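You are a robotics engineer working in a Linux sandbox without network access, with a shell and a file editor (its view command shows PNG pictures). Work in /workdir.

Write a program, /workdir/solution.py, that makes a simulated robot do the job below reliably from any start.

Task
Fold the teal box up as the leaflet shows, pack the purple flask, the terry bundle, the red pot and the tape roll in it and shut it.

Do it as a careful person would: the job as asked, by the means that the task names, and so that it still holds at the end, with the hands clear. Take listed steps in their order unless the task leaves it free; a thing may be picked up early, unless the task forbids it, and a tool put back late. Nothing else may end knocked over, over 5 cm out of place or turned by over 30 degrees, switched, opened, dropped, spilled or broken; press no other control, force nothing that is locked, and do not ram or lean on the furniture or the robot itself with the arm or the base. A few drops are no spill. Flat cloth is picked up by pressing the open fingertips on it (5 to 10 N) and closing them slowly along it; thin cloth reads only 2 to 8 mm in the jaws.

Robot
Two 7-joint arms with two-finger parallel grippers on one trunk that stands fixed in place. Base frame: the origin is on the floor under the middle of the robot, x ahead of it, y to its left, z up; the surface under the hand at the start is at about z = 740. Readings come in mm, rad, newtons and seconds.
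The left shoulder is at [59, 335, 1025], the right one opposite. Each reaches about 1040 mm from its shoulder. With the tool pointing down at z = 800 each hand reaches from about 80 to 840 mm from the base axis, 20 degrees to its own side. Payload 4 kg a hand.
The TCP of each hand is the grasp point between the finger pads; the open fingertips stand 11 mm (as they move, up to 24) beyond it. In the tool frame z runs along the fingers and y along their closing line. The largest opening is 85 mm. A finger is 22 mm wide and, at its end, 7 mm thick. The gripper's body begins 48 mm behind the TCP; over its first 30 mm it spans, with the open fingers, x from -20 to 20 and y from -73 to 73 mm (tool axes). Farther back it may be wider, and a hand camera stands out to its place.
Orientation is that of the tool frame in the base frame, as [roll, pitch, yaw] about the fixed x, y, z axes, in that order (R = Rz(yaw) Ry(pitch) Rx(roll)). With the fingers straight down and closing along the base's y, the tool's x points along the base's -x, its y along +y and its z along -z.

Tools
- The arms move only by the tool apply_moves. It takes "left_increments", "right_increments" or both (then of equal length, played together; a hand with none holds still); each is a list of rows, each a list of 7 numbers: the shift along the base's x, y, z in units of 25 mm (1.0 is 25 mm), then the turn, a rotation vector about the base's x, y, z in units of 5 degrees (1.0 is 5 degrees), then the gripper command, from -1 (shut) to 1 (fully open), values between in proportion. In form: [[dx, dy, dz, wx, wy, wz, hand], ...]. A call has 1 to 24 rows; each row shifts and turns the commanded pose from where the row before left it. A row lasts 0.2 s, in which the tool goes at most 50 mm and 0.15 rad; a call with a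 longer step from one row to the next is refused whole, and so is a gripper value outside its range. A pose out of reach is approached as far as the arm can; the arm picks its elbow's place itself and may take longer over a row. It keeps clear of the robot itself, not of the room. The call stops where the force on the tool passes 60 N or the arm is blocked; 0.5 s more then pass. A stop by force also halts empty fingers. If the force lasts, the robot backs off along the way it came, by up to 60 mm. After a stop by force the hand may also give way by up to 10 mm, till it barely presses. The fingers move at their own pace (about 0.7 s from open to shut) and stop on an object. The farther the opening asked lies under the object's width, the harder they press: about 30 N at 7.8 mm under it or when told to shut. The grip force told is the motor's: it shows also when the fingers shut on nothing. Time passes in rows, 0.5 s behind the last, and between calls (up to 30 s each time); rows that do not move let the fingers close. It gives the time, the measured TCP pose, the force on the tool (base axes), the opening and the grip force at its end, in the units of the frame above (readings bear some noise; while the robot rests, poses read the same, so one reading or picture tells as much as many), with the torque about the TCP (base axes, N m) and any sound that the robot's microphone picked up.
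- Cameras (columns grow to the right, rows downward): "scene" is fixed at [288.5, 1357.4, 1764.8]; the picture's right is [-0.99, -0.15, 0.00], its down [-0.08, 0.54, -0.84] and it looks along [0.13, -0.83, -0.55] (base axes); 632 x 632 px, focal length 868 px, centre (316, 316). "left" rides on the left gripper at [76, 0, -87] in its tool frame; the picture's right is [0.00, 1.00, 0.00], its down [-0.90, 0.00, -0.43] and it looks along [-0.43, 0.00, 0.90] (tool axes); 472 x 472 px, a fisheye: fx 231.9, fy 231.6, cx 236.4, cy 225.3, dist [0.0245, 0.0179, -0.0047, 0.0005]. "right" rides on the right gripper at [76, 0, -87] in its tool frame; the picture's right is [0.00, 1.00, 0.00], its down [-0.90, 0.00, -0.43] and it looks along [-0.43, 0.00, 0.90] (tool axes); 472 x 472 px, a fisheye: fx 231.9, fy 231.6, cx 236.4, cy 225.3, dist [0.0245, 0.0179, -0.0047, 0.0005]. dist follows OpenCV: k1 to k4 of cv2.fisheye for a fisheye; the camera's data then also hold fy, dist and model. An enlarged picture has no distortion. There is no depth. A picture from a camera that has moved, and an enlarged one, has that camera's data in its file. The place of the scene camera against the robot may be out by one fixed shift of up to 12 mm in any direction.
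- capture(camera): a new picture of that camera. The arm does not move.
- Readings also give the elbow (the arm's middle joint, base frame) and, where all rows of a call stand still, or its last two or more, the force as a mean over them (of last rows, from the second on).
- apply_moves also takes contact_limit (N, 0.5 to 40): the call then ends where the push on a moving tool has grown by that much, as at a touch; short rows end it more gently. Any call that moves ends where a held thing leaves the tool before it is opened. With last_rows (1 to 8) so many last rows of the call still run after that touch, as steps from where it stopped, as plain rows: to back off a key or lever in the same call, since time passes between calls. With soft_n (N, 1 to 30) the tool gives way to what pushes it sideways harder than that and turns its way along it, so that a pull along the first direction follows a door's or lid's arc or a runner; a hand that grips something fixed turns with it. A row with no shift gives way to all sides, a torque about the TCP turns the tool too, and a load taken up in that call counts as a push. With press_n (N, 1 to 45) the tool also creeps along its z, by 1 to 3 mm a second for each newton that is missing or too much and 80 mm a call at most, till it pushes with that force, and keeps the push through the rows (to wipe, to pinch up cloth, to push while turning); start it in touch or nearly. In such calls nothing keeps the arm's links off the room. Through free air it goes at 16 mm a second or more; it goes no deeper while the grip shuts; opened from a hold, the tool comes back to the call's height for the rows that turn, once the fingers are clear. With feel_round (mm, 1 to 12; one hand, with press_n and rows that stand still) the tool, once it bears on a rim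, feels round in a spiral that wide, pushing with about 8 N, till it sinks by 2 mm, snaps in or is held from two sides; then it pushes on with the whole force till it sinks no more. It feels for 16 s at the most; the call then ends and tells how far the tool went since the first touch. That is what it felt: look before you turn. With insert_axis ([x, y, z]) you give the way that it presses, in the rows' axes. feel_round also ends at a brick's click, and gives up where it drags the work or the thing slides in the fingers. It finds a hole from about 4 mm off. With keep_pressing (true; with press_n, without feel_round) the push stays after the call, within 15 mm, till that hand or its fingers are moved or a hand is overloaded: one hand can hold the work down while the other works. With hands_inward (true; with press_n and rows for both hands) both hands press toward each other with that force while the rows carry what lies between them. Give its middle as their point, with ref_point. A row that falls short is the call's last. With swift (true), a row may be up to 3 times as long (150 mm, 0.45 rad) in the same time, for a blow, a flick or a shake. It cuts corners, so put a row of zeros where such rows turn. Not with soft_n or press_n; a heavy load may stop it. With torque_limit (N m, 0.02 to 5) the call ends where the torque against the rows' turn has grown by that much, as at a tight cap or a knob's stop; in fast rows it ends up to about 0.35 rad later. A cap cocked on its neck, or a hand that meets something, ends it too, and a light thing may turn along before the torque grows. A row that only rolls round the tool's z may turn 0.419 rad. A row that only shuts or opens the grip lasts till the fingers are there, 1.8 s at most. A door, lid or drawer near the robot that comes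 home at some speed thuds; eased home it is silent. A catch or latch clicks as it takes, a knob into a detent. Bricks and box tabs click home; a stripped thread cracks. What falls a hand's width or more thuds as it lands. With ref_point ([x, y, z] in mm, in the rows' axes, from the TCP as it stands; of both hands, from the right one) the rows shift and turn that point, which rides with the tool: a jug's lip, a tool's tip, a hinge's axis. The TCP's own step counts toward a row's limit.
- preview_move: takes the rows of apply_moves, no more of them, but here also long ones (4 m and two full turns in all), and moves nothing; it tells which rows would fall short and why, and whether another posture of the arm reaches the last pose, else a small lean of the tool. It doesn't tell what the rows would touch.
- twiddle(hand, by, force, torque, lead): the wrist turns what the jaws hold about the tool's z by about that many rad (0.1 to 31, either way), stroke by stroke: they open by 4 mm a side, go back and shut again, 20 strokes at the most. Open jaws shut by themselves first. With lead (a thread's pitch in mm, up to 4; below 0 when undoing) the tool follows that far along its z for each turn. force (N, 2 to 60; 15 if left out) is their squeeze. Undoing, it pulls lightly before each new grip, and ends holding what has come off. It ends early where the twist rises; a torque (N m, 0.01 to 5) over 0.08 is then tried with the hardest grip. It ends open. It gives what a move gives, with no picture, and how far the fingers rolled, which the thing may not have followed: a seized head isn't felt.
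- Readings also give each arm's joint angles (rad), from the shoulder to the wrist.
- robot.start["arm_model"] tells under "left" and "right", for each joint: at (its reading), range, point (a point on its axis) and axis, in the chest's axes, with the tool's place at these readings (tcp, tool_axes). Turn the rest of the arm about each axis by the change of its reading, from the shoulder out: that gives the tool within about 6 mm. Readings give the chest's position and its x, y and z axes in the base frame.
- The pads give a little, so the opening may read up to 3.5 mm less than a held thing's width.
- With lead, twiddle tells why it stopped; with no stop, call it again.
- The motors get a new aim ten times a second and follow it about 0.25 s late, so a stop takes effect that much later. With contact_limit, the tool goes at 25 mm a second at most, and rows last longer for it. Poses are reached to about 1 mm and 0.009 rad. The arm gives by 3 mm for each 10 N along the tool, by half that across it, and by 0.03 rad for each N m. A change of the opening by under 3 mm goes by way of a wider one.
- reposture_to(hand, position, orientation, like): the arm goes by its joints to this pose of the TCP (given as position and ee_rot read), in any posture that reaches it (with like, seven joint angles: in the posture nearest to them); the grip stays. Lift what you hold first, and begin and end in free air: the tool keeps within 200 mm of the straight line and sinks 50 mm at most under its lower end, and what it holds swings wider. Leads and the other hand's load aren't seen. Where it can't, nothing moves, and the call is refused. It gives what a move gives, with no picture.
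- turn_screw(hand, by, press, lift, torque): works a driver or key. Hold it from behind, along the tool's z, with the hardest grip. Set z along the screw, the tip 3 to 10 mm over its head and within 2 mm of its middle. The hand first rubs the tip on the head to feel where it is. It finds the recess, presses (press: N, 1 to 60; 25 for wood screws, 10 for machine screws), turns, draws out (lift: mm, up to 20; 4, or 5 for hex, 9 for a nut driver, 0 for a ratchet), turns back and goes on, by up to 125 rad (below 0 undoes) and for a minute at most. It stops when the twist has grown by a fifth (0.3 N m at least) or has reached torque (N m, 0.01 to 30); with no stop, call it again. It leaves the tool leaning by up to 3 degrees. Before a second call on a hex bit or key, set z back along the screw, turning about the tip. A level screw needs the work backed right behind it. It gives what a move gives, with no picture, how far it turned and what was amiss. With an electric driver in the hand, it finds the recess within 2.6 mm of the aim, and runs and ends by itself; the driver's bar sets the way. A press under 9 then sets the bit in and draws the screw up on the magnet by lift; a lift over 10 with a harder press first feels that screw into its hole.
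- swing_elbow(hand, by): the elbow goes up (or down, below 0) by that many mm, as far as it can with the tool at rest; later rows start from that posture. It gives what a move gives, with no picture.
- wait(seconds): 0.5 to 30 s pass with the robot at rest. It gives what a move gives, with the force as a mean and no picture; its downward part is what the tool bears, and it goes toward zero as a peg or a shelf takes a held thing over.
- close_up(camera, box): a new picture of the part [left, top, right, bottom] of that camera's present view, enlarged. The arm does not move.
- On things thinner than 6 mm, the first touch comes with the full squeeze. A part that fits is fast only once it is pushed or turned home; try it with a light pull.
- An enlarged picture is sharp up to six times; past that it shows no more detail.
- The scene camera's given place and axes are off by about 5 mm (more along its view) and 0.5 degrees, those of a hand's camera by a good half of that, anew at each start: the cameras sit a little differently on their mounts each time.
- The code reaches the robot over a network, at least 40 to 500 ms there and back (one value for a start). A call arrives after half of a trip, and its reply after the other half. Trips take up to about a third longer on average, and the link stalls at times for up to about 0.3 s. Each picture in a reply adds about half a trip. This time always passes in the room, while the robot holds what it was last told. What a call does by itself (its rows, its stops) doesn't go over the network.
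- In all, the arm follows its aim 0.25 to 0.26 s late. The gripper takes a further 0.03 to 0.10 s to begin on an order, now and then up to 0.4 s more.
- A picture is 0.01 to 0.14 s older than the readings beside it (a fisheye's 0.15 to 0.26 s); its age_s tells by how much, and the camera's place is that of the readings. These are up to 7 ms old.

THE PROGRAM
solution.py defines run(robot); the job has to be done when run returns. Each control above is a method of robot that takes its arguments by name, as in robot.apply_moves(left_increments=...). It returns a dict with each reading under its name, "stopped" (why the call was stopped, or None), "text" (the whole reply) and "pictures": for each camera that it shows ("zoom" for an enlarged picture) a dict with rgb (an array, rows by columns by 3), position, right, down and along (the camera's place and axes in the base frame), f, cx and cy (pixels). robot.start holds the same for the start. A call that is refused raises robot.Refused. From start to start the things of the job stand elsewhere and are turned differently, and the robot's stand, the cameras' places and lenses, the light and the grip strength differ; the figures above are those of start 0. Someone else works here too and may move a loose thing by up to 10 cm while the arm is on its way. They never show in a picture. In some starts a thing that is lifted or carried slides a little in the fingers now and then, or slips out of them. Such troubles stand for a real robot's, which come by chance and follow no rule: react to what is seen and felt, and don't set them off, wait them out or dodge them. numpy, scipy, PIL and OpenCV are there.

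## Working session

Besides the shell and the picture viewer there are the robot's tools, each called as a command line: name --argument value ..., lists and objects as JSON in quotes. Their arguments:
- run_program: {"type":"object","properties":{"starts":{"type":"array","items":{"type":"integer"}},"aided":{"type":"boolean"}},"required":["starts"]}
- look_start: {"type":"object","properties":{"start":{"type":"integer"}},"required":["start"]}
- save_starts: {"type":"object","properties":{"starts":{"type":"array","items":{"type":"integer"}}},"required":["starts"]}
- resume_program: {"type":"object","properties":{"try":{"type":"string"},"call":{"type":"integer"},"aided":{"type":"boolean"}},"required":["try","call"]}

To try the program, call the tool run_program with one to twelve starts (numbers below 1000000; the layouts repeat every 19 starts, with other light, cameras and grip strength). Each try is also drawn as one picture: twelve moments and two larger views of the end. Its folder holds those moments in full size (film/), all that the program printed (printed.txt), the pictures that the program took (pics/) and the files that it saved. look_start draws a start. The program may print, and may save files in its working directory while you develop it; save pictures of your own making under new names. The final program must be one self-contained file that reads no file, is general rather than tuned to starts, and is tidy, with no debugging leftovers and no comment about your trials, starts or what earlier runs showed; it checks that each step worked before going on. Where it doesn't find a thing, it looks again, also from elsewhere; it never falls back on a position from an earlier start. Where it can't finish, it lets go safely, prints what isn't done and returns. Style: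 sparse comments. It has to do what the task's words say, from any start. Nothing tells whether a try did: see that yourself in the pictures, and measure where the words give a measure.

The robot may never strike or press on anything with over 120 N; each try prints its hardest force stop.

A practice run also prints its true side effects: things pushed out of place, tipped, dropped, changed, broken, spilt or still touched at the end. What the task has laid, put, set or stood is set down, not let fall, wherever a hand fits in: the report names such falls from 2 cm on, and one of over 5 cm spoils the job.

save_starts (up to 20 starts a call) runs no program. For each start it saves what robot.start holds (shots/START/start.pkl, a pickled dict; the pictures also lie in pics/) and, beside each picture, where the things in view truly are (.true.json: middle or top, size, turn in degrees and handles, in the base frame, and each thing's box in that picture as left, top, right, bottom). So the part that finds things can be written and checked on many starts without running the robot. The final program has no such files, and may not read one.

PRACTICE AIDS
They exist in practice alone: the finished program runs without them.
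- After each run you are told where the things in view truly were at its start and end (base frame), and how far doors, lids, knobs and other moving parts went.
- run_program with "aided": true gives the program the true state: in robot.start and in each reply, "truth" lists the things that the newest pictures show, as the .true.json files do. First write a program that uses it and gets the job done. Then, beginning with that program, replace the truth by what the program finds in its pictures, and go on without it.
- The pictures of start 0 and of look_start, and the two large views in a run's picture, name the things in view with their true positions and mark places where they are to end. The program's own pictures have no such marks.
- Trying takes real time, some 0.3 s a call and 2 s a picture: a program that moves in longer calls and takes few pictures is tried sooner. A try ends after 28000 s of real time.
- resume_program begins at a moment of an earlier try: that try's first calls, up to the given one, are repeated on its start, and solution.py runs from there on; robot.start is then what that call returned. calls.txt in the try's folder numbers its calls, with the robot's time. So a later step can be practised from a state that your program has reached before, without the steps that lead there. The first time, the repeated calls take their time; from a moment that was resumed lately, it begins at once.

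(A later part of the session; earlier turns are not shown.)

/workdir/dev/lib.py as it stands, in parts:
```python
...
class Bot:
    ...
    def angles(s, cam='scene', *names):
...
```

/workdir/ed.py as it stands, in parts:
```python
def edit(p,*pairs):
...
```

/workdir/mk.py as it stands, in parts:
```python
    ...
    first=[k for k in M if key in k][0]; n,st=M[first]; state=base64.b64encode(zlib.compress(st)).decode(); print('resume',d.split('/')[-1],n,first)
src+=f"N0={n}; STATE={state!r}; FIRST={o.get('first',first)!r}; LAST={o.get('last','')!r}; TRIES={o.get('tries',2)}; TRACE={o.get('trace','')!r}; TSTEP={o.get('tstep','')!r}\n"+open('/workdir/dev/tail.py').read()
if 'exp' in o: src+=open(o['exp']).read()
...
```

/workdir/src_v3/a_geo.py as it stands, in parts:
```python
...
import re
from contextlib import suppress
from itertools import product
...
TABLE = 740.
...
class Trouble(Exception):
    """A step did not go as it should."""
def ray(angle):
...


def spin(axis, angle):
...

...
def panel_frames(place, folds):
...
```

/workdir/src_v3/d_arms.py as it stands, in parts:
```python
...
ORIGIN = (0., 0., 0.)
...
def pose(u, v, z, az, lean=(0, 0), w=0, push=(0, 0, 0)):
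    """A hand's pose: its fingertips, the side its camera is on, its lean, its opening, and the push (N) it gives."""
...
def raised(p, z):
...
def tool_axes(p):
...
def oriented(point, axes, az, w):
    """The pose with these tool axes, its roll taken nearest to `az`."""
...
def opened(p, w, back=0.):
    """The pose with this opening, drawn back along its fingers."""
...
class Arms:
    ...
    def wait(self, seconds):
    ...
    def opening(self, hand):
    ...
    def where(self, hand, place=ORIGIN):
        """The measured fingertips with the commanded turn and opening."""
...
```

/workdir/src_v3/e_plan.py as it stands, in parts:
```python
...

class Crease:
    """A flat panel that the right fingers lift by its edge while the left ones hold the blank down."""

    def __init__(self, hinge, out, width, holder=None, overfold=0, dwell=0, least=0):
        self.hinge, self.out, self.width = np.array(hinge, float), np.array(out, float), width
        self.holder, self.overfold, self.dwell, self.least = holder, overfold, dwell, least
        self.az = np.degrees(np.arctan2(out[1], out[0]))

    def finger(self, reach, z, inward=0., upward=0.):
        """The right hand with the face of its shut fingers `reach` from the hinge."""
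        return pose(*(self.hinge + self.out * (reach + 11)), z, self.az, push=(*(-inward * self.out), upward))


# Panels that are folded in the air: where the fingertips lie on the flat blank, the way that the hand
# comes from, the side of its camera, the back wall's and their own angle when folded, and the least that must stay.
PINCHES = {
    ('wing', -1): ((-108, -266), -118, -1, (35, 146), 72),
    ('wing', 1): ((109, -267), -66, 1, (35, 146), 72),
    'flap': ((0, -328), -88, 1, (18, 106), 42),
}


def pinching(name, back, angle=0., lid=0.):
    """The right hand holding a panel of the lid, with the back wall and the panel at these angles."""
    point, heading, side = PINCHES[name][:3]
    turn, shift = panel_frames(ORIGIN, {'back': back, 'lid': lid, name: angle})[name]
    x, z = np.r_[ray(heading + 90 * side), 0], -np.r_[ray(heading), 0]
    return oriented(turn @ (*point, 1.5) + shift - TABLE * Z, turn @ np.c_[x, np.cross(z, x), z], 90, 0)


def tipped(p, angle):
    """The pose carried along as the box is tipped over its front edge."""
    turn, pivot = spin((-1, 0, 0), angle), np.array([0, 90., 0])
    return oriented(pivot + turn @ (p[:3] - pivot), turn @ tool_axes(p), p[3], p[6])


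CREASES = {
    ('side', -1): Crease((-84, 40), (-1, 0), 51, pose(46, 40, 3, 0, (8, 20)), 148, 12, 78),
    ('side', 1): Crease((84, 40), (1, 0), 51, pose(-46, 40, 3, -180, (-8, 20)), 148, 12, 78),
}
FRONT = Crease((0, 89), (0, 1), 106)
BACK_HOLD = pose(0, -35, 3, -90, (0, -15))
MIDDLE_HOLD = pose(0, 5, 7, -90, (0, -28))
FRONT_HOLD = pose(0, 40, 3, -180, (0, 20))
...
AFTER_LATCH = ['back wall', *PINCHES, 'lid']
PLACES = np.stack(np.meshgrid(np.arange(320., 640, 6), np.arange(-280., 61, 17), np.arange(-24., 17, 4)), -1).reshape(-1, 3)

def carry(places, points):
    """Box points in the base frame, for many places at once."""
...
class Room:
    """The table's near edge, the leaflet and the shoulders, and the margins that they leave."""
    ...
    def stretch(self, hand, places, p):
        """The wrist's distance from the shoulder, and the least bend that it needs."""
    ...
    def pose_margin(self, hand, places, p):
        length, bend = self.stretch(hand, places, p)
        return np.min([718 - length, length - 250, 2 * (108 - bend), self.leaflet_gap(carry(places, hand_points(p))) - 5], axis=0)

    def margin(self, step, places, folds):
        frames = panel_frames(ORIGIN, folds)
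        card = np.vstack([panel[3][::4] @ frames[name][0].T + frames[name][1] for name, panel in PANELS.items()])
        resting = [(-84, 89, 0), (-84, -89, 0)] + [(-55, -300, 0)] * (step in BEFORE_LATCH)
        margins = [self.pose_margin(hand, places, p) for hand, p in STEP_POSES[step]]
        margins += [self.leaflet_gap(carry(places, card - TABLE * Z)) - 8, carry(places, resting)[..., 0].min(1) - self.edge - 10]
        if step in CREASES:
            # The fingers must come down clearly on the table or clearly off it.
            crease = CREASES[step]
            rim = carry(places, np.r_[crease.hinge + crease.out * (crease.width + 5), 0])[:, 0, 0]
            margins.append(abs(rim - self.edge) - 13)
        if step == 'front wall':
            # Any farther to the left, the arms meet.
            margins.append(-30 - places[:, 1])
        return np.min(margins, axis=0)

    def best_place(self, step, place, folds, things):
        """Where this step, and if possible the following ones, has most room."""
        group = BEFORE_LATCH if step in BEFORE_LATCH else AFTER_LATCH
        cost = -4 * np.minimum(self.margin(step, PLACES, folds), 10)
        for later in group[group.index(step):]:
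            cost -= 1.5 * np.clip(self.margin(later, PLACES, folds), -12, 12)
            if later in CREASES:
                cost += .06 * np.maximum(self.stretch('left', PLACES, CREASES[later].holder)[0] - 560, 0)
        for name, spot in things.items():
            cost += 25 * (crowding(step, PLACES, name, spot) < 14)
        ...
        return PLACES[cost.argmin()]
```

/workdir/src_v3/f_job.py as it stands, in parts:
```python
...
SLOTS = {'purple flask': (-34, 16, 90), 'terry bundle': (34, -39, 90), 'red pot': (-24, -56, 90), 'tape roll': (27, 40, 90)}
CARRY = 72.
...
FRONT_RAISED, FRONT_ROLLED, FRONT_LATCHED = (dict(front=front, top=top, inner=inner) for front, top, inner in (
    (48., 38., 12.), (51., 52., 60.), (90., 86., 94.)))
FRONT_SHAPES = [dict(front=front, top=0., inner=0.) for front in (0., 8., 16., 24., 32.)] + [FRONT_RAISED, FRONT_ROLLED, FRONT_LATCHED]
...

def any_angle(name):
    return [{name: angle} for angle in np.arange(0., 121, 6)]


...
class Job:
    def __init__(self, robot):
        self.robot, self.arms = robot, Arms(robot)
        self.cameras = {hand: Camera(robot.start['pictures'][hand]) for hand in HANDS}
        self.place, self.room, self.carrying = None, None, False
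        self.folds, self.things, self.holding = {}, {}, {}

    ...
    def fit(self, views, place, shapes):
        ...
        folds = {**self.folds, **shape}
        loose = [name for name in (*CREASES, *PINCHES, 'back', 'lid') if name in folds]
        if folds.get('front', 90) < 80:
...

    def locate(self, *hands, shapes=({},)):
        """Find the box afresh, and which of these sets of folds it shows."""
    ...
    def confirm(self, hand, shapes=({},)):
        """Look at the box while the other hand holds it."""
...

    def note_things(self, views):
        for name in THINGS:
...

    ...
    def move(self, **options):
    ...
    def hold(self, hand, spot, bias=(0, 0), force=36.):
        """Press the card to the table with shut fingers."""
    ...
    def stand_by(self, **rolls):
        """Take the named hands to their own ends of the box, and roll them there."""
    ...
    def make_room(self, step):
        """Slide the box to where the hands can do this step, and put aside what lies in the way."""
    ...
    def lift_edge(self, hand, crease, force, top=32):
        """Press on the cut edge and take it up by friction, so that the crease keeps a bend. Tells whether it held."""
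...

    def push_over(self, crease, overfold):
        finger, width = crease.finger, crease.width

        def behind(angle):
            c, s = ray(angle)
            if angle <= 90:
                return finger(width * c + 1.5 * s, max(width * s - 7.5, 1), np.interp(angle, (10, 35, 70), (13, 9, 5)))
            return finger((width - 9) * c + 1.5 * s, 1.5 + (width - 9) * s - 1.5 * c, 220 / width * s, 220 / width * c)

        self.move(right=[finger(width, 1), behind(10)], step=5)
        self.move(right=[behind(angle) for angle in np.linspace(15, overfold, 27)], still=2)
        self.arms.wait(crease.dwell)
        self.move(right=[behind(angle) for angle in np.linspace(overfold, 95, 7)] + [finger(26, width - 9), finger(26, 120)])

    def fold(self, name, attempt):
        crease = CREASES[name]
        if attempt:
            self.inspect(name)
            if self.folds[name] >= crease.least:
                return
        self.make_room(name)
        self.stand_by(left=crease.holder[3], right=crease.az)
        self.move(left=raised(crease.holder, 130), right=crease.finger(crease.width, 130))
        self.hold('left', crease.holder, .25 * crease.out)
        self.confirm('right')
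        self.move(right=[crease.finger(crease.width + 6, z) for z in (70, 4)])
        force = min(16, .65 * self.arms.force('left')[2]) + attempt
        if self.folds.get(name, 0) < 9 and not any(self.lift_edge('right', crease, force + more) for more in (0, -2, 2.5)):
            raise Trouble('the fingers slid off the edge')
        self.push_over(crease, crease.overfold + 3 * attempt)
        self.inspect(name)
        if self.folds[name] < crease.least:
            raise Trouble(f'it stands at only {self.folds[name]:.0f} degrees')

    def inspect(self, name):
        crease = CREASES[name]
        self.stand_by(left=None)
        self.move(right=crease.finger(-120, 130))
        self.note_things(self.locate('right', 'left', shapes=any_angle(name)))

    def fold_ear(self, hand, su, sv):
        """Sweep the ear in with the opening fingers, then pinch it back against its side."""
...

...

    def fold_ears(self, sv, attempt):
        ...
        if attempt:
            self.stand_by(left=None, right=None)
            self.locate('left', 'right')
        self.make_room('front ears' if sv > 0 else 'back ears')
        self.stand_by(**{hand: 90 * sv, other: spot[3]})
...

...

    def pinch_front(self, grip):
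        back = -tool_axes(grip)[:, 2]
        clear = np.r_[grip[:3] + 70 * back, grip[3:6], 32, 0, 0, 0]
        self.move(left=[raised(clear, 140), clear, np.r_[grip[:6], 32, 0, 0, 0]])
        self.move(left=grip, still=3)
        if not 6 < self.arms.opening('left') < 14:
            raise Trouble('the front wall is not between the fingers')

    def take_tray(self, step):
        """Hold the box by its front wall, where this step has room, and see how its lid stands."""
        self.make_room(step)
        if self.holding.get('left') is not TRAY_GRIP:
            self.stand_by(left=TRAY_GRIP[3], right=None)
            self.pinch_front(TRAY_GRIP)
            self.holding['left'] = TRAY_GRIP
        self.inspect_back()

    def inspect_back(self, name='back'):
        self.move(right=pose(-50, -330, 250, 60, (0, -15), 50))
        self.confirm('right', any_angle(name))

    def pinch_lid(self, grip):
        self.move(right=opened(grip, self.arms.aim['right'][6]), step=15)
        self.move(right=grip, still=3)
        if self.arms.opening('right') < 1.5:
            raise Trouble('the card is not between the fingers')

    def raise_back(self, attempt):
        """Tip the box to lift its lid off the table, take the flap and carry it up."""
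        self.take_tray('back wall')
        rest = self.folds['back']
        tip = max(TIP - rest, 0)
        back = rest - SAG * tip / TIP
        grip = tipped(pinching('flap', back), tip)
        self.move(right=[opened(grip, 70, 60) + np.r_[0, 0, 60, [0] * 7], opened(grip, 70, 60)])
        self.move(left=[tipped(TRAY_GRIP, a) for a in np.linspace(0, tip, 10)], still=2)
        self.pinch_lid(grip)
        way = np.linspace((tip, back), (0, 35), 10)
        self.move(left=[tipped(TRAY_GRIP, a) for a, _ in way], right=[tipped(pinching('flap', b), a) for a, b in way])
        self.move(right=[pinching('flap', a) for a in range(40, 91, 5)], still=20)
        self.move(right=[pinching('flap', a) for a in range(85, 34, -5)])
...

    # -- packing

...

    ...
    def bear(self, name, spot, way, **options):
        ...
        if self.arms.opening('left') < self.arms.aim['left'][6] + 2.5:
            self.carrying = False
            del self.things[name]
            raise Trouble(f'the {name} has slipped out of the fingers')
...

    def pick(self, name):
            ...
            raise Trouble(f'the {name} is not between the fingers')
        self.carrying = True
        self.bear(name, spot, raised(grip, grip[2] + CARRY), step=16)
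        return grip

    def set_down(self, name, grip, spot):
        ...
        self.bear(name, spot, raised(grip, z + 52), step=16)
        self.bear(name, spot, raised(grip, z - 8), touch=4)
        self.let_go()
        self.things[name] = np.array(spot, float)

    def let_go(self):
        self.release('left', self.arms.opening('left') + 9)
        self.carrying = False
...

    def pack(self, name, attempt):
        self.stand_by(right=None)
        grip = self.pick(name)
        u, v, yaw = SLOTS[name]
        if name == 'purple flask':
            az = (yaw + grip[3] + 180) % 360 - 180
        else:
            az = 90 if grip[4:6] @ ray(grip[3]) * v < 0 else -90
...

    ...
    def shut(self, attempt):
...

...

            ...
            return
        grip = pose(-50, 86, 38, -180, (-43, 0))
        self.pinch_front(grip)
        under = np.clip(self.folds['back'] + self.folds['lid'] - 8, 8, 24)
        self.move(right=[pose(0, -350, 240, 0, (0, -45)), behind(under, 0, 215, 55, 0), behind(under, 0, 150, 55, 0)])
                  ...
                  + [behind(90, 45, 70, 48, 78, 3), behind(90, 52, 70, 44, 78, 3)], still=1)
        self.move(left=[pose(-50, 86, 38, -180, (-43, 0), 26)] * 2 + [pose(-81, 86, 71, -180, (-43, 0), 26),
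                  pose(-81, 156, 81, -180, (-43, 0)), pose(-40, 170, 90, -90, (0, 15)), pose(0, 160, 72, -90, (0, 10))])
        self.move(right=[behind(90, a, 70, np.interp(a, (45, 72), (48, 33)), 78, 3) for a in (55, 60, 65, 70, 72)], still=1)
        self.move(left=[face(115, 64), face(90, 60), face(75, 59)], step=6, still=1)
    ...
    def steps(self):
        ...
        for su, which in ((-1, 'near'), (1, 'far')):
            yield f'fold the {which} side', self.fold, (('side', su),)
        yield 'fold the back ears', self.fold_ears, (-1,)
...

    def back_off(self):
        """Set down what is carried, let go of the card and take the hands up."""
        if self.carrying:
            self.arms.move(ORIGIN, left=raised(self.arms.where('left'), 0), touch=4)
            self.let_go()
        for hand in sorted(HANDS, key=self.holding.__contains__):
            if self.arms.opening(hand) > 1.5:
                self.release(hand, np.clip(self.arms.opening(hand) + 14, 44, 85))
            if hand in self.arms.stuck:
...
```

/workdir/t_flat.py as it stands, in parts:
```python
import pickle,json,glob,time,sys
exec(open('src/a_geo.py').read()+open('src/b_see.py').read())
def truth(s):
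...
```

```bash
cd /workdir; python3 - <<'E'
from ed import edit
s=open('src/e_plan.py').read()
a=s.index('class Crease:'); b=s.index('PLACES = ')
s=s[:a]+'''class Crease:
    """A flat panel that shut fingers lift by its edge while the other hand holds the blank down."""

    def __init__(self, hinge, out, width, holder):
        self.hinge, self.out, self.width, self.holder = np.array(hinge, float), np.array(out, float), width, holder
        self.az = np.degrees(np.arctan2(out[1], out[0]))

    def finger(self, reach, z, inward=0., upward=0.):
        """A hand with the face of its shut fingers `reach` from the hinge."""
        return pose(*(self.hinge + self.out * (reach + 11)), z, self.az, push=(*(-inward * self.out), upward))


SIDES = {
    ('side', -1): Crease((-84, 40), (-1, 0), 51, pose(46, 40, 3, 0, (8, 20))),
    ('side', 1): Crease((84, 40), (1, 0), 51, pose(-46, 40, 3, -180, (-8, 20))),
}
FRONT = Crease((0, 89), (0, 1), 106, pose(0, 5, 7, -90, (0, -28)))
BACK_HOLD = pose(0, -35, 3, -90, (0, -15))
FRONT_HOLD = pose(0, 40, 3, -180, (0, 20))
TRAY_GRIP = pose(0, 86, 30, -180)
LOW_TRAY_GRIP = pose(-50, 86, 38, -180, (-43, 0))
TIP, SAG = 27., 8.

# A panel of the lid is folded in the air: where the fingertips lie on the flat blank, the way that the hand comes
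# from, the side of its camera, the angles of the back wall and the panel when folded, and the least that must stay.
Pinch = namedtuple('Pinch', 'point heading side folded least')
PINCHES = {
    ('wing', -1): Pinch((-108, -266), -116, -1, (35, 146), 72),
    ('wing', 1): Pinch((109, -267), -66, 1, (35, 146), 72),
    'flap': Pinch((0, -328), -88, 1, (18, 106), 42),
}


def pinching(name, back, angle=0., lid=0.):
    """The right hand holding a panel of the lid, with the back wall and the panel at these angles."""
    pinch = PINCHES[name]
    turn, shift = panel_frames(ORIGIN, {'back': back, 'lid': lid, name: angle})[name]
    x, z = np.r_[ray(pinch.heading + 90 * pinch.side), 0], -np.r_[ray(pinch.heading), 0]
    return oriented(turn @ (*pinch.point, 1.5) + shift - TABLE * Z, turn @ np.c_[x, np.cross(z, x), z], 90, 0)


def tipped(p, angle):
    """The pose carried along as the box is tipped over its front edge."""
    turn, pivot = spin((-1, 0, 0), angle), np.array([0, 90., 0])
    return oriented(pivot + turn @ (p[:3] - pivot), turn @ tool_axes(p), p[3], p[6])


STEP_POSES = {
    **{name: [('left', side.holder), ('right', side.finger(side.width + 6, 0)), ('right', side.finger(-40, 15))]
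       for name, side in SIDES.items()},
    'back ears': [('left', FRONT_HOLD)] + [('right', pose(u, -141, 11, -90, (0, -8), 10)) for u in (-130, 130)],
    'front ears': [('right', BACK_HOLD)] + [('left', pose(u, v, 11, 90, (0, 8), 10))
                                            for u, v in ((-130, 141), (130, 141), (80, 62))],
    'front wall': [('left', pose(0, 212, 0, 90)), ('left', pose(0, 60, 48, 90)), ('left', pose(48, 86, 13, 0, (8, 0)))],
    'back wall': [('left', TRAY_GRIP), ('right', opened(tipped(pinching('flap', -SAG), TIP), 70, 60))],
    **{name: [('left', TRAY_GRIP), ('right', opened(pinching(name, 31), 50, 45))]
       + [('right', pinching(name, *angles)) for angles in np.linspace((31, 0), pinch.folded, 7)]
       for name, pinch in PINCHES.items()},
    'lid': [('right', pose(0, -350, 240, 0, (0, -45))), ('right', pose(0, -345, 70, 0, (0, -55))),
            ('left', opened(LOW_TRAY_GRIP, 32, 70)), ('left', pose(40, -50, 5, -90, w=50))],
}
BEFORE_LATCH = [*SIDES, 'back ears', 'front ears', 'front wall']
AFTER_LATCH = ['back wall', *PINCHES, 'lid']
'''+s[b:]
open('src/e_plan.py','w').write(s)
edit('src/a_geo.py',("from contextlib","from collections import namedtuple\nfrom contextlib"))
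edit('src/e_plan.py',
("""        if step in CREASES:
            # The fingers must come down clearly on the table or clearly off it.
            crease = CREASES[step]
            rim = carry(places, np.r_[crease.hinge + crease.out * (crease.width + 5), 0])[:, 0, 0]
""","""        if step in SIDES:
            # The fingers must come down clearly on the table or clearly off it.
            rim = carry(places, SIDES[step].finger(SIDES[step].width - 6, 0)[:3])[:, 0, 0]
"""),
("""        return np.min(margins, axis=0)
""","""        if step in AFTER_LATCH:
            # Turned any farther, the right wrist runs out of roll.
            margins.append(3 * (5 - places[:, 2]))
        return np.min(margins, axis=0)
"""),
("length - 250,","length - 258,"),
("""            if later in CREASES:
                cost += .06 * np.maximum(self.stretch('left', PLACES, CREASES[later].holder)[0] - 560, 0)
""","""            if later in SIDES:
                cost += .06 * np.maximum(self.stretch('left', PLACES, SIDES[later].holder)[0] - 560, 0)
"""))
s=open('src/f_job.py').read()
s=s.replace('MIDDLE_HOLD','FRONT.holder')
a=s.index('    def push_over('); b=s.index('    def fold_ear(')
s=s[:a]+'''    def push_over(self, crease, overfold):
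        """Take the panel well past upright and keep it there a while, as it springs back."""
        finger, width = crease.finger, crease.width

        def behind(angle):
            c, s = ray(angle)
            if angle <= 90:
                return finger(width * c + 1.5 * s, max(width * s - 7.5, 1), np.interp(angle, (10, 35, 70), (13, 9, 5)))
            return finger((width - 9) * c + 1.5 * s, 1.5 + (width - 9) * s - 1.5 * c, 220 / width * s, 220 / width * c)

        self.move(right=[finger(width, 1), behind(10)], step=5)
        self.move(right=[behind(angle) for angle in np.linspace(15, overfold, 27)], still=2)
        self.arms.wait(12)
        self.move(right=[behind(angle) for angle in np.linspace(overfold, 95, 7)] + [finger(26, width - 9), finger(26, 120)])

    def side_stands(self, name):
        self.stand_by(left=None)
        self.move(right=SIDES[name].finger(-120, 130))
        self.note_things(self.locate('right', 'left', shapes=any_angle(name)))
        return self.folds[name] >= 78

    def fold_side(self, name, attempt):
        side = SIDES[name]
        if attempt and self.side_stands(name):
            return
        self.make_room(name)
        self.stand_by(left=side.holder[3], right=side.az)
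        self.move(left=raised(side.holder, 130), right=side.finger(side.width, 130))
        self.hold('left', side.holder, .25 * side.out)
        self.confirm('right')
        self.move(right=[side.finger(side.width + 6, z) for z in (70, 4)])
        force = min(16, .65 * self.arms.force('left')[2]) + attempt
        if self.folds.get(name, 0) < 9 and not any(self.lift_edge('right', side, force + more) for more in (0, -2, 2.5)):
            raise Trouble('the fingers slid off the edge')
        self.push_over(side, 148 + 3 * attempt)
        if not self.side_stands(name):
            raise Trouble(f'it stands at only {self.folds[name]:.0f} degrees')

'''+s[b:]
a=s.index('    def pinch_front('); b=s.index('    # -- packing')
s=s[:a]+'''    def pinch_front(self, grip):
        clear = opened(grip, 32, 70)
        self.move(left=[raised(clear, 140), clear])
        if self.move(left=opened(grip, 32), touch=12):
            raise Trouble('the fingers met something beside the front wall')
        self.move(left=grip, still=3)
        if not 6 < self.arms.opening('left') < 14:
            raise Trouble('the front wall is not between the fingers')

    def take_tray(self, step, attempt):
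        """Hold the box by its front wall, where this step has room, and see how its lid stands."""
        if attempt:
            self.review(any_angle('back', 48))
        self.make_room(step)
        if self.holding.get('left') is not TRAY_GRIP:
            self.stand_by(left=TRAY_GRIP[3], right=None)
            self.pinch_front(TRAY_GRIP)
            self.holding['left'] = TRAY_GRIP
        self.inspect_open_lid('back', 48)

    def inspect_open_lid(self, name, most):
        self.move(right=pose(-50, -330, 250, 60, (0, -15), 50))
        self.confirm('right', any_angle(name, most))
        return self.folds[name]

    def near_lid(self, grip, w, back):
        clear = opened(grip, w, back)
        self.move(right=[raised(clear, clear[2] + 60), clear])

    def pinch_lid(self, grip):
        self.move(right=opened(grip, self.arms.aim['right'][6]), step=15)
        self.carry_lid([grip], still=3)

    def carry_lid(self, way, **options):
        self.move(right=way, **options)
        if self.arms.opening('right') < 1.5:
            raise Trouble('the card is not between the fingers')

    def let_lid_go(self):
        here = opened(self.arms.where('right', self.place), 50)
        clear = opened(here, 50, 60)
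        self.move(right=[here] * 3 + [clear, raised(clear, clear[2] + 60)])

    def raise_back(self, attempt):
        """Tip the box to lift its lid off the table, take the flap and carry it up."""
        self.take_tray('back wall', attempt)
        tip = max(TIP - self.folds['back'], 0)
        back = self.folds['back'] - SAG * tip / TIP
        grip = tipped(pinching('flap', back), tip)
        self.near_lid(grip, 70, 60)
        self.move(left=[tipped(TRAY_GRIP, a) for a in np.linspace(0, tip, 10)], still=2)
        try:
            self.pinch_lid(grip)
        except Trouble:
            self.move(left=[tipped(TRAY_GRIP, a) for a in np.linspace(tip, 0, 10)], right=opened(grip, 70, 60))
            raise
        way = np.linspace((tip, back), (0, 35), 10)
        self.carry_lid([tipped(pinching('flap', b), a) for a, b in way], left=[tipped(TRAY_GRIP, a) for a, _ in way])
        self.carry_lid([pinching('flap', a) for a in range(40, 91, 5)], still=20)
        self.move(right=[pinching('flap', a) for a in range(85, 34, -5)])
        self.let_lid_go()
        if self.inspect_open_lid('back', 48) < 22:
            raise Trouble('it sank back')

    def fold_in_air(self, name, attempt):
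        folded, least = PINCHES[name].folded, PINCHES[name].least
        stays = .68 * (folded[1] - 20)
        self.take_tray(name, attempt)
        if attempt and self.inspect_open_lid(name, stays) >= least:
            return
        start = self.folds['back'], self.folds.get(name, 0)
        self.near_lid(pinching(name, *start), 50, 45)
        self.pinch_lid(pinching(name, *start))
        self.carry_lid([pinching(name, *angles) for angles in np.linspace(start, np.add(folded, (0, 2 * attempt)), 28)], still=1)
        self.arms.wait(12)
        self.move(right=[pinching(name, *angles) for angles in np.linspace(folded, (start[0], stays), 10)])
        self.let_lid_go()
        if self.inspect_open_lid(name, stays) < least:
            raise Trouble(f'it stands at only {self.folds[name]:.0f} degrees')

'''+s[b:]
open('src/f_job.py','w').write(s)
edit('src/f_job.py',
("""def any_angle(name):
    return [{name: angle} for angle in np.arange(0., 121, 6)]""","""def any_angle(name, most=120):
    return [{name: angle} for angle in np.linspace(0, most, int(most // 6) + 1)]"""),
("(*CREASES, *PINCHES, 'back', 'lid')","(*SIDES, *PINCHES, 'back', 'lid')"),
("self.fold, (('side', su),)","self.fold_side, (('side', su),)"),
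("""    def note_things(self, views):""",'''    def review(self, shapes=({},)):
        """Take the hands off and look at everything."""
        self.stand_by(left=None, right=None)
        self.note_things(self.locate('left', 'right', shapes=shapes))

    def note_things(self, views):'''),
("""        if attempt:
            self.stand_by(left=None, right=None)
            self.locate('left', 'right')
""","""        if attempt:
            self.review()
"""),
("""        if attempt:
            self.stand_by(left=None, right=None)
            self.locate('left', 'right', shapes=FRONT_SHAPES)
""","""        if attempt:
            self.review(FRONT_SHAPES)
"""),
("""        self.stand_by(left=None, right=None)
        self.note_things(self.locate('left', 'right', shapes=(FRONT_ROLLED, FRONT_LATCHED)))
""","""        self.review((FRONT_ROLLED, FRONT_LATCHED))
"""),
("self.place, self.room, self.carrying = None, None, False","self.place, self.room, self.carrying = None, None, None"),
("""            self.carrying = False
            del self.things[name]""","""            self.carrying = None
            del self.things[name]"""),
("        self.carrying = True\n","        self.carrying = name, grip, spot\n"),
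("""        self.bear(name, spot, raised(grip, z - 8), touch=4)
        self.let_go()
""","""        self.bear(name, spot, raised(grip, z - 8), touch=4)
        if self.arms.where('left')[2] > z + 16:
            self.bear(name, spot, raised(grip, grip[2] + CARRY), step=16)
            raise Trouble(f'something is in the way of the {name}')
        self.let_go()
"""),
("""        self.carrying = False
        self.arms.move(ORIGIN, left=raised""","""        self.carrying = None
        self.arms.move(ORIGIN, left=raised"""),
("""    def pack(self, name, attempt):
        self.stand_by(right=None)
""","""    def pack(self, name, attempt):
        if attempt:
            self.review()
        if name == next(iter(SLOTS)):
            self.make_room('lid')
        self.stand_by(right=None)
"""),
("""        grip = pose(-50, 86, 38, -180, (-43, 0))
        self.pinch_front(grip)
""","""        self.pinch_front(LOW_TRAY_GRIP)
"""),
("""        self.move(left=[pose(-50, 86, 38, -180, (-43, 0), 26)] * 2 + [pose(-81, 86, 71, -180, (-43, 0), 26),
                  pose(-81, 156, 81, -180, (-43, 0)), pose(-40, 170, 90, -90, (0, 15)), pose(0, 160, 72, -90, (0, 10))])
""","""        self.move(left=[opened(LOW_TRAY_GRIP, 26, back) for back in (0, 0, 45)]
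                  + [pose(-81, 156, 81, -180, (-43, 0)), pose(-40, 170, 90, -90, (0, 15)), pose(0, 160, 72, -90, (0, 10))])
"""),
("""        if self.carrying:
            self.arms.move(ORIGIN, left=raised(self.arms.where('left'), 0), touch=4)
""","""        if self.carrying:
            with suppress(Trouble):
                self.set_down(*self.carrying)
        if self.carrying:
            self.arms.move(ORIGIN, left=raised(self.arms.where('left'), 0), touch=4)
"""))
edit('dev/tail.py',("MIDDLE_HOLD","FRONT.holder"))
E
grep -n CREASES src/* t*.py | head; cat > t15.py <<'E'
from replay import *
np.set_printoptions(precision=0,suppress=True,linewidth=160)
sh={'left':np.array([59,335,1025.]),'right':np.array([59,-335,1025.])}
rooms=[Room(e,l,sh) for e,l in ((200,(np.array([639,-162]),-3.5,213)),(199,(np.array([652,-276]),-5.5,213)),(350,(np.array([790,-173]),3.5,214)),(298,(np.array([699,-171]),-2.5,210)),(298,(np.array([720,-121]),-18.5,213)))]
f={**{('side',s):90 for s in(-1,1)},**{('ear',a,b):90 for a in(-1,1) for b in(-1,1)},**FRONT_LATCHED}
for R in rooms:
    p=np.array([470,-150,-4.]); o=''
    for s in AFTER_LATCH:
        F=f if s=='back wall' else {**f,'back':31}
        if R.margin(s,p[None],F)[0]<0: p=R.best_place(s,p,F,{})
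        o+=f' | {p} {R.margin(s,p[None],F)[0]:.0f} n{(R.margin(s,PLACES,F)>8).sum()}'
    print(o)
print([R.stretch('right',np.array([[392,-144,-8.],[416,-143,-8],[373,-129,-4]]),pinching(('wing',-1),31,a))[0] for a in (0,24,48)])
E
time python3 t15.py
```

```text
t11.py:15:            pl,fo,sp,c=fit_box(V,st['place'],st['folds'],[n for n in (*CREASES,'back','lid') if n in st['folds']])
t5.py:15:        if step in CREASES: folds[step]=88; o+=f' ({room.stretch("left",q[None],CREASES[step].holder)[0]:.0f})'
t7.py:22:                pl,fo,sp,c=fit_box([v],st['place'],{**st['folds'],**s},[n for n in CREASES if n in st['folds']]+loose)
t8.py:9:        pl,fo,sp,c=fit_box([v],st['place'],{**st['folds'],**s},[n for n in CREASES if n in st['folds']]+['front'])
 | [ 470. -150.   -4.] 23 n4100 | [ 470. -150.   -4.] 27 n1339 | [410. -93.  -4.] 13 n1372 | [410. -93.  -4.] 27 n4341 | [410. -93.  -4.] 27 n1944
 | [ 470. -150.   -4.] 23 n4654 | [ 470. -150.   -4.] 27 n1528 | [410. -93.  -4.] 13 n1670 | [410. -93.  -4.] 27 n5032 | [410. -93.  -4.] 27 n2277
 | [ 470. -150.   -4.] 20 n2989 | [ 470. -150.   -4.] 20 n1351 | [470. -76.  -8.] 13 n1158 | [470. -76.  -8.] 14 n3293 | [470. -76.  -8.] 14 n1170
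 | [ 470. -150.   -4.] 23 n3239 | [ 470. -150.   -4.] 27 n1359 | [410. -93.  -4.] 12 n1351 | [410. -93.  -4.] 12 n3741 | [410. -93.  -4.] 12 n1402
 | [ 470. -150.   -4.] 23 n3154 | [ 470. -150.   -4.] 27 n1277 | [410. -93.  -4.] 12 n1339 | [410. -93.  -4.] 12 n4055 | [410. -93.  -4.] 12 n1591
[array([269., 270., 276.]), array([235., 239., 242.]), array([234., 242., 239.])]
real	0m6.292s
user	0m5.300s
sys	0m1.135s
```

```bash
cd /workdir && ls && wc -l src/*.py && cat mk.py && cat dev/tail.py
```

```text
__pycache__
dev
ed.py
fitc.py
flat.pkl
geo.py
kin.py
last.sh
lg.py
mk.py
mk.sh
mont.py
pics
rect.py
replay.py
rj.py
rq.py
runs
shots
solution.py
src
src_v1
src_v2
src_v3
start0
t10.py
t11.py
t12.py
t13.py
t14.py
t15.py
t2.py
t3.py
t4.py
t5.py
t6.py
t7.py
t8.py
t9.py
t_flat.py
  112 src/a_geo.py
  190 src/b_see.py
   86 src/c_room.py
  178 src/d_arms.py
  149 src/e_plan.py
  672 src/f_job.py
   26 src/g_run.py
 1413 total
"""mk.py [from=RUN:title] [last=title] [tries=n] [exp=file]"""
import sys,glob,pickle,base64,zlib,py_compile
o=dict(a.split('=',1) for a in sys.argv[1:]); src=''.join(open(f).read() for f in sorted(glob.glob('/workdir/src/[a-f]_*.py')))
state='';first='';n=0
if 'from' in o:
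    run,key=o['from'].split(':'); d=glob.glob(f'/workdir/runs/{run}*')[0]; M=pickle.load(open(d+'/log.pkl','rb'))['marks']
    first=[k for k in M if key in k][0]; n,st=M[first]; state=base64.b64encode(zlib.compress(st)).decode(); print('resume',d.split('/')[-1],n,first)
src+=f"N0={n}; STATE={state!r}; FIRST={o.get('first',first)!r}; LAST={o.get('last','')!r}; TRIES={o.get('tries',2)}; TRACE={o.get('trace','')!r}; TSTEP={o.get('tstep','')!r}\n"+open('/workdir/dev/tail.py').read()
if 'exp' in o: src+=open(o['exp']).read()
open('/workdir/solution.py','w').write(src); py_compile.compile('/workdir/solution.py',doraise=True)
# ---- dev harness
import sys, pickle, time, base64, traceback, zlib
class Proxy:
    def __init__(s, r): s.r = r; s.start = r.start; s.Refused = r.Refused; s.n = N0; s.T = {}; s.log = []; s.new = {}; s.t = 0
    def __getattr__(s, k):
        f = getattr(s.r, k)
        def g(**kw):
            r = f(**kw); s.n += 1; s.t = r.get('t', s.t)
            T = {t['name'].replace('teal box ', ''): t for t in r.get('truth', []) or []}
            if k == 'capture': s.T.update(T); s.new.update(T)
            s.log.append(dict(n=s.n, call=k, truth=T if k == 'capture' else None, r={a: b for a, b in r.items() if a not in ('pictures', 'truth')}, cam=kw.get('camera')))
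            if 'left the tool' in str(r.get('stopped')): print('   LEFT', s.n)
            if r.get('heard'): print('   heard', r['heard'], 'call', s.n)
            return r
        return g
def fmt(v, d=1): return '[' + ' '.join(f'{x:.{d}f}' for x in v) + ']'
SHORT = {'left side': ('side', 1), 'right side': ('side', -1), 'left lid wing': ('wing', 1), 'right lid wing': ('wing', -1), 'lid flap': 'flap', 'back wall': 'back', 'lid': 'lid', 'front wall': 'front', 'wall top': 'top', 'inner wall': 'inner',
         'left front ear': ('ear', 1, 1), 'right front ear': ('ear', -1, 1), 'left back ear': ('ear', 1, -1), 'right back ear': ('ear', -1, -1)}
def nm(k): return k if isinstance(k, str) else k[0][0] + ''.join('+' if x > 0 else '-' for x in k[1:])
def true_place(T):
    PIV = {'left side': (84, 0), 'right side': (-84, 0), 'front wall': (0, 89), 'back wall': (0, -89)}
    t = T.get('teal box')
    if not t: return None
    A = [(0, 0)] + [p for n, p in PIV.items() if n in T]; B = [t['centre'][:2]] + [T[n]['pivot'][:2] for n in PIV if n in T]
    A = np.array(A, float); B = np.array(B, float); a = (A - A.mean(0)) @ [1, 1j]; c = (B - B.mean(0)) @ [1, 1j]
    th = np.degrees(np.angle((c * a.conj()).sum() + 8000 * np.exp(1j * np.radians(t['yaw'] % 360 - 180))))
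    return np.r_[B.mean(0) - spin(Z, th)[:2, :2] @ A.mean(0), th]
class Dev(Job):
    seen = {}
    def look(s, *hands):
        s.robot.new = {} if len(hands) and not getattr(s, 'inloc', 0) == 2 else s.robot.new
        if getattr(s, 'inloc', 0): s.inloc = 2
        v = super().look(*hands)
        for l in s.robot.log[-len(hands):] if hands else []: l['state'] = dict(place=s.place, folds=dict(s.folds), step=getattr(s, 'title', ''))
        return v
    def report(s, tag=''):
        T = s.robot.new; p = true_place(T); o = ''
        for n, t in sorted(T.items()):
            if 'now' in t and abs(t['now'] - s.seen.get(n, 0)) > 1.8: s.seen[n] = t['now']; o += f" {nm(SHORT[n])}={t['now']:.0f}"
        if p is not None:
            e = s.place - p
            if np.abs(e[:2]).max() > 1.4 or abs(e[2]) > .7 or T['teal box']['tilt'] > 1: o += f" ERR{fmt(e)} tilt{T['teal box']['tilt']}"
        if o or tag: print(f'   @{s.robot.n}{tag}{o}')
    def locate(s, *hands, **kw):
        s.inloc = 1
        try: v = super().locate(*hands, **kw)
        finally: s.inloc = 0
        s.report(''.join(f' est {nm(k)}={s.folds[k]:.0f}' for k in kw.get('shapes', [{}])[0] if k not in ('top', 'inner'))); return v
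    def peek(s, tag, *hands):
        s.look(*hands); s.report(' ' + tag + ' ' + ' '.join(f'{h[0]}{fmt(s.arms.where(h, s.place)[:3])}F{fmt(s.arms.force(h, s.place))}w{s.arms.opening(h)}' for h in hands))
    def move(s, **kw):
        r = super().move(**kw)
        if TRACE and any(k in getattr(s, 'title', '') for k in TSTEP.split(',')):
            s.robot.new = {}
            for c in TRACE.split(','): s.robot.capture(camera=c)
            s.report(' L%d ' % sys._getframe(1).f_lineno + ' '.join(f'{h[0]}{fmt(s.arms.where(h, s.place)[:3])}F{fmt(s.arms.force(h, s.place), 0)}w{s.arms.opening(h)}' for h in HANDS if h in kw))
        return r
    def drag(s, goal):
        p = s.place.copy(); super().drag(goal); print('   drag', fmt(goal - p, 0), 'got', fmt(s.place - p, 0), 'at', fmt(s.place, 0))
    def lift_edge(s, h, c, grip, *a):
        n = len(s.robot.log); F = s.arms.force('left' if h == 'right' else 'right')[2]
        try: return super().lift_edge(h, c, grip, *a)
        finally:
          if h == 'left' or np.linalg.norm(s.robot.log[-2]['r'][h + '_ft_force']) < 4: print(f'   hold {F:.0f} grip {grip:.0f}', *(fmt(np.array(l['r'][h + '_ft_force']) @ spin(Z, s.place[2]), 0) for l in [l for l in s.robot.log[n:] if l['call'] == 'apply_moves'][1:-1]))
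    def look_inside(s):
        r = super().look_inside(); T = s.robot.new; p = true_place(T)
        if p is not None: print('   in', *(n[:5] + fmt(from_base(p, T[n]['centre']), 0) for n in SLOTS if n in T and abs(from_base(p, T[n]['centre'])[:2]).max() < 85), 'astray', len(r))
        return r
    def put_aside(s, name): print('   aside', name); super().put_aside(name)
    def state(s):
        a = s.arms
        return dict(cameras={h: c.__dict__ for h, c in s.cameras.items()}, place=s.place, room=s.room and s.room.__dict__, folds=s.folds, things=s.things, holding=s.holding, aim=a.aim, model=a.model, shoulder=a.shoulder, clicks=a.clicks, seen=s.seen,
                    more={k: v for k, v in s.__dict__.items() if k not in ('robot', 'arms', 'cameras', 'room', 'holding')})
    def mark(s, title):
        MARKS[title] = (s.robot.n, pickle.dumps(s.state()))
        pickle.dump(dict(log=s.robot.log, marks=MARKS), open('log.pkl', 'wb'))
MARKS = {}
def restore(robot):
    d = pickle.loads(zlib.decompress(base64.b64decode(STATE))); j = Dev.__new__(Dev); j.robot = robot; a = j.arms = Arms.__new__(Arms)
    a.robot = robot; a.stuck = set(); a.now = robot.r.start if 'left_position' in robot.r.start else robot.wait(seconds=.5)
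    a.aim, a.model, a.shoulder, a.clicks = d['aim'], d['model'], d['shoulder'], d['clicks']; j.cameras = {}
    for h, c in d['cameras'].items(): j.cameras[h] = Camera.__new__(Camera); j.cameras[h].__dict__ = c
    j.room = Room(**d['room']); j.place, j.folds, j.things, j.seen = d['place'], d['folds'], d['things'], d['seen']
    j.carrying = False; j.__dict__.update(d.get('more', {}))
    j.holding = {h: next((q for q in (BACK_HOLD, FRONT_HOLD, FRONT.holder, TRAY_GRIP) if (q == p).all()), p) for h, p in d['holding'].items()}
    return j
def run(robot):
    robot = Proxy(robot); job = restore(robot) if STATE else Dev(robot); on = not STATE
    try:
        if 'experiment' in globals(): return experiment(job)
        for title, step, args in job.steps():
            on = on or title == FIRST
            if not on: continue
            job.mark(title); job.title = title
            if title == LAST: return
            print(f'{title.replace("fold the ", "")} @{robot.n}', end='')
            for attempt in range(TRIES):
                try: step(*args, attempt); break
                except Trouble as e:
                    print('  TROUBLE', str(e)[:150], '@', robot.n, traceback.extract_tb(e.__traceback__)[1].name, [f.lineno for f in traceback.extract_tb(e.__traceback__)[1:4]]); job.back_off()
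            else: return
            if title == 'look round': job.robot.new = job.robot.T; job.report(f' {fmt(job.place)} edge {job.room.edge} leaf {fmt(job.room.leaflet[0], 0)} {job.room.leaflet[1]} {job.room.leaflet[2]:.0f} things {len(job.things)} ' + ' '.join(fmt(c.error) for c in job.cameras.values()))
    except Exception: traceback.print_exc()
    finally: job.mark('end'); print('end', robot.n, robot.t)
```

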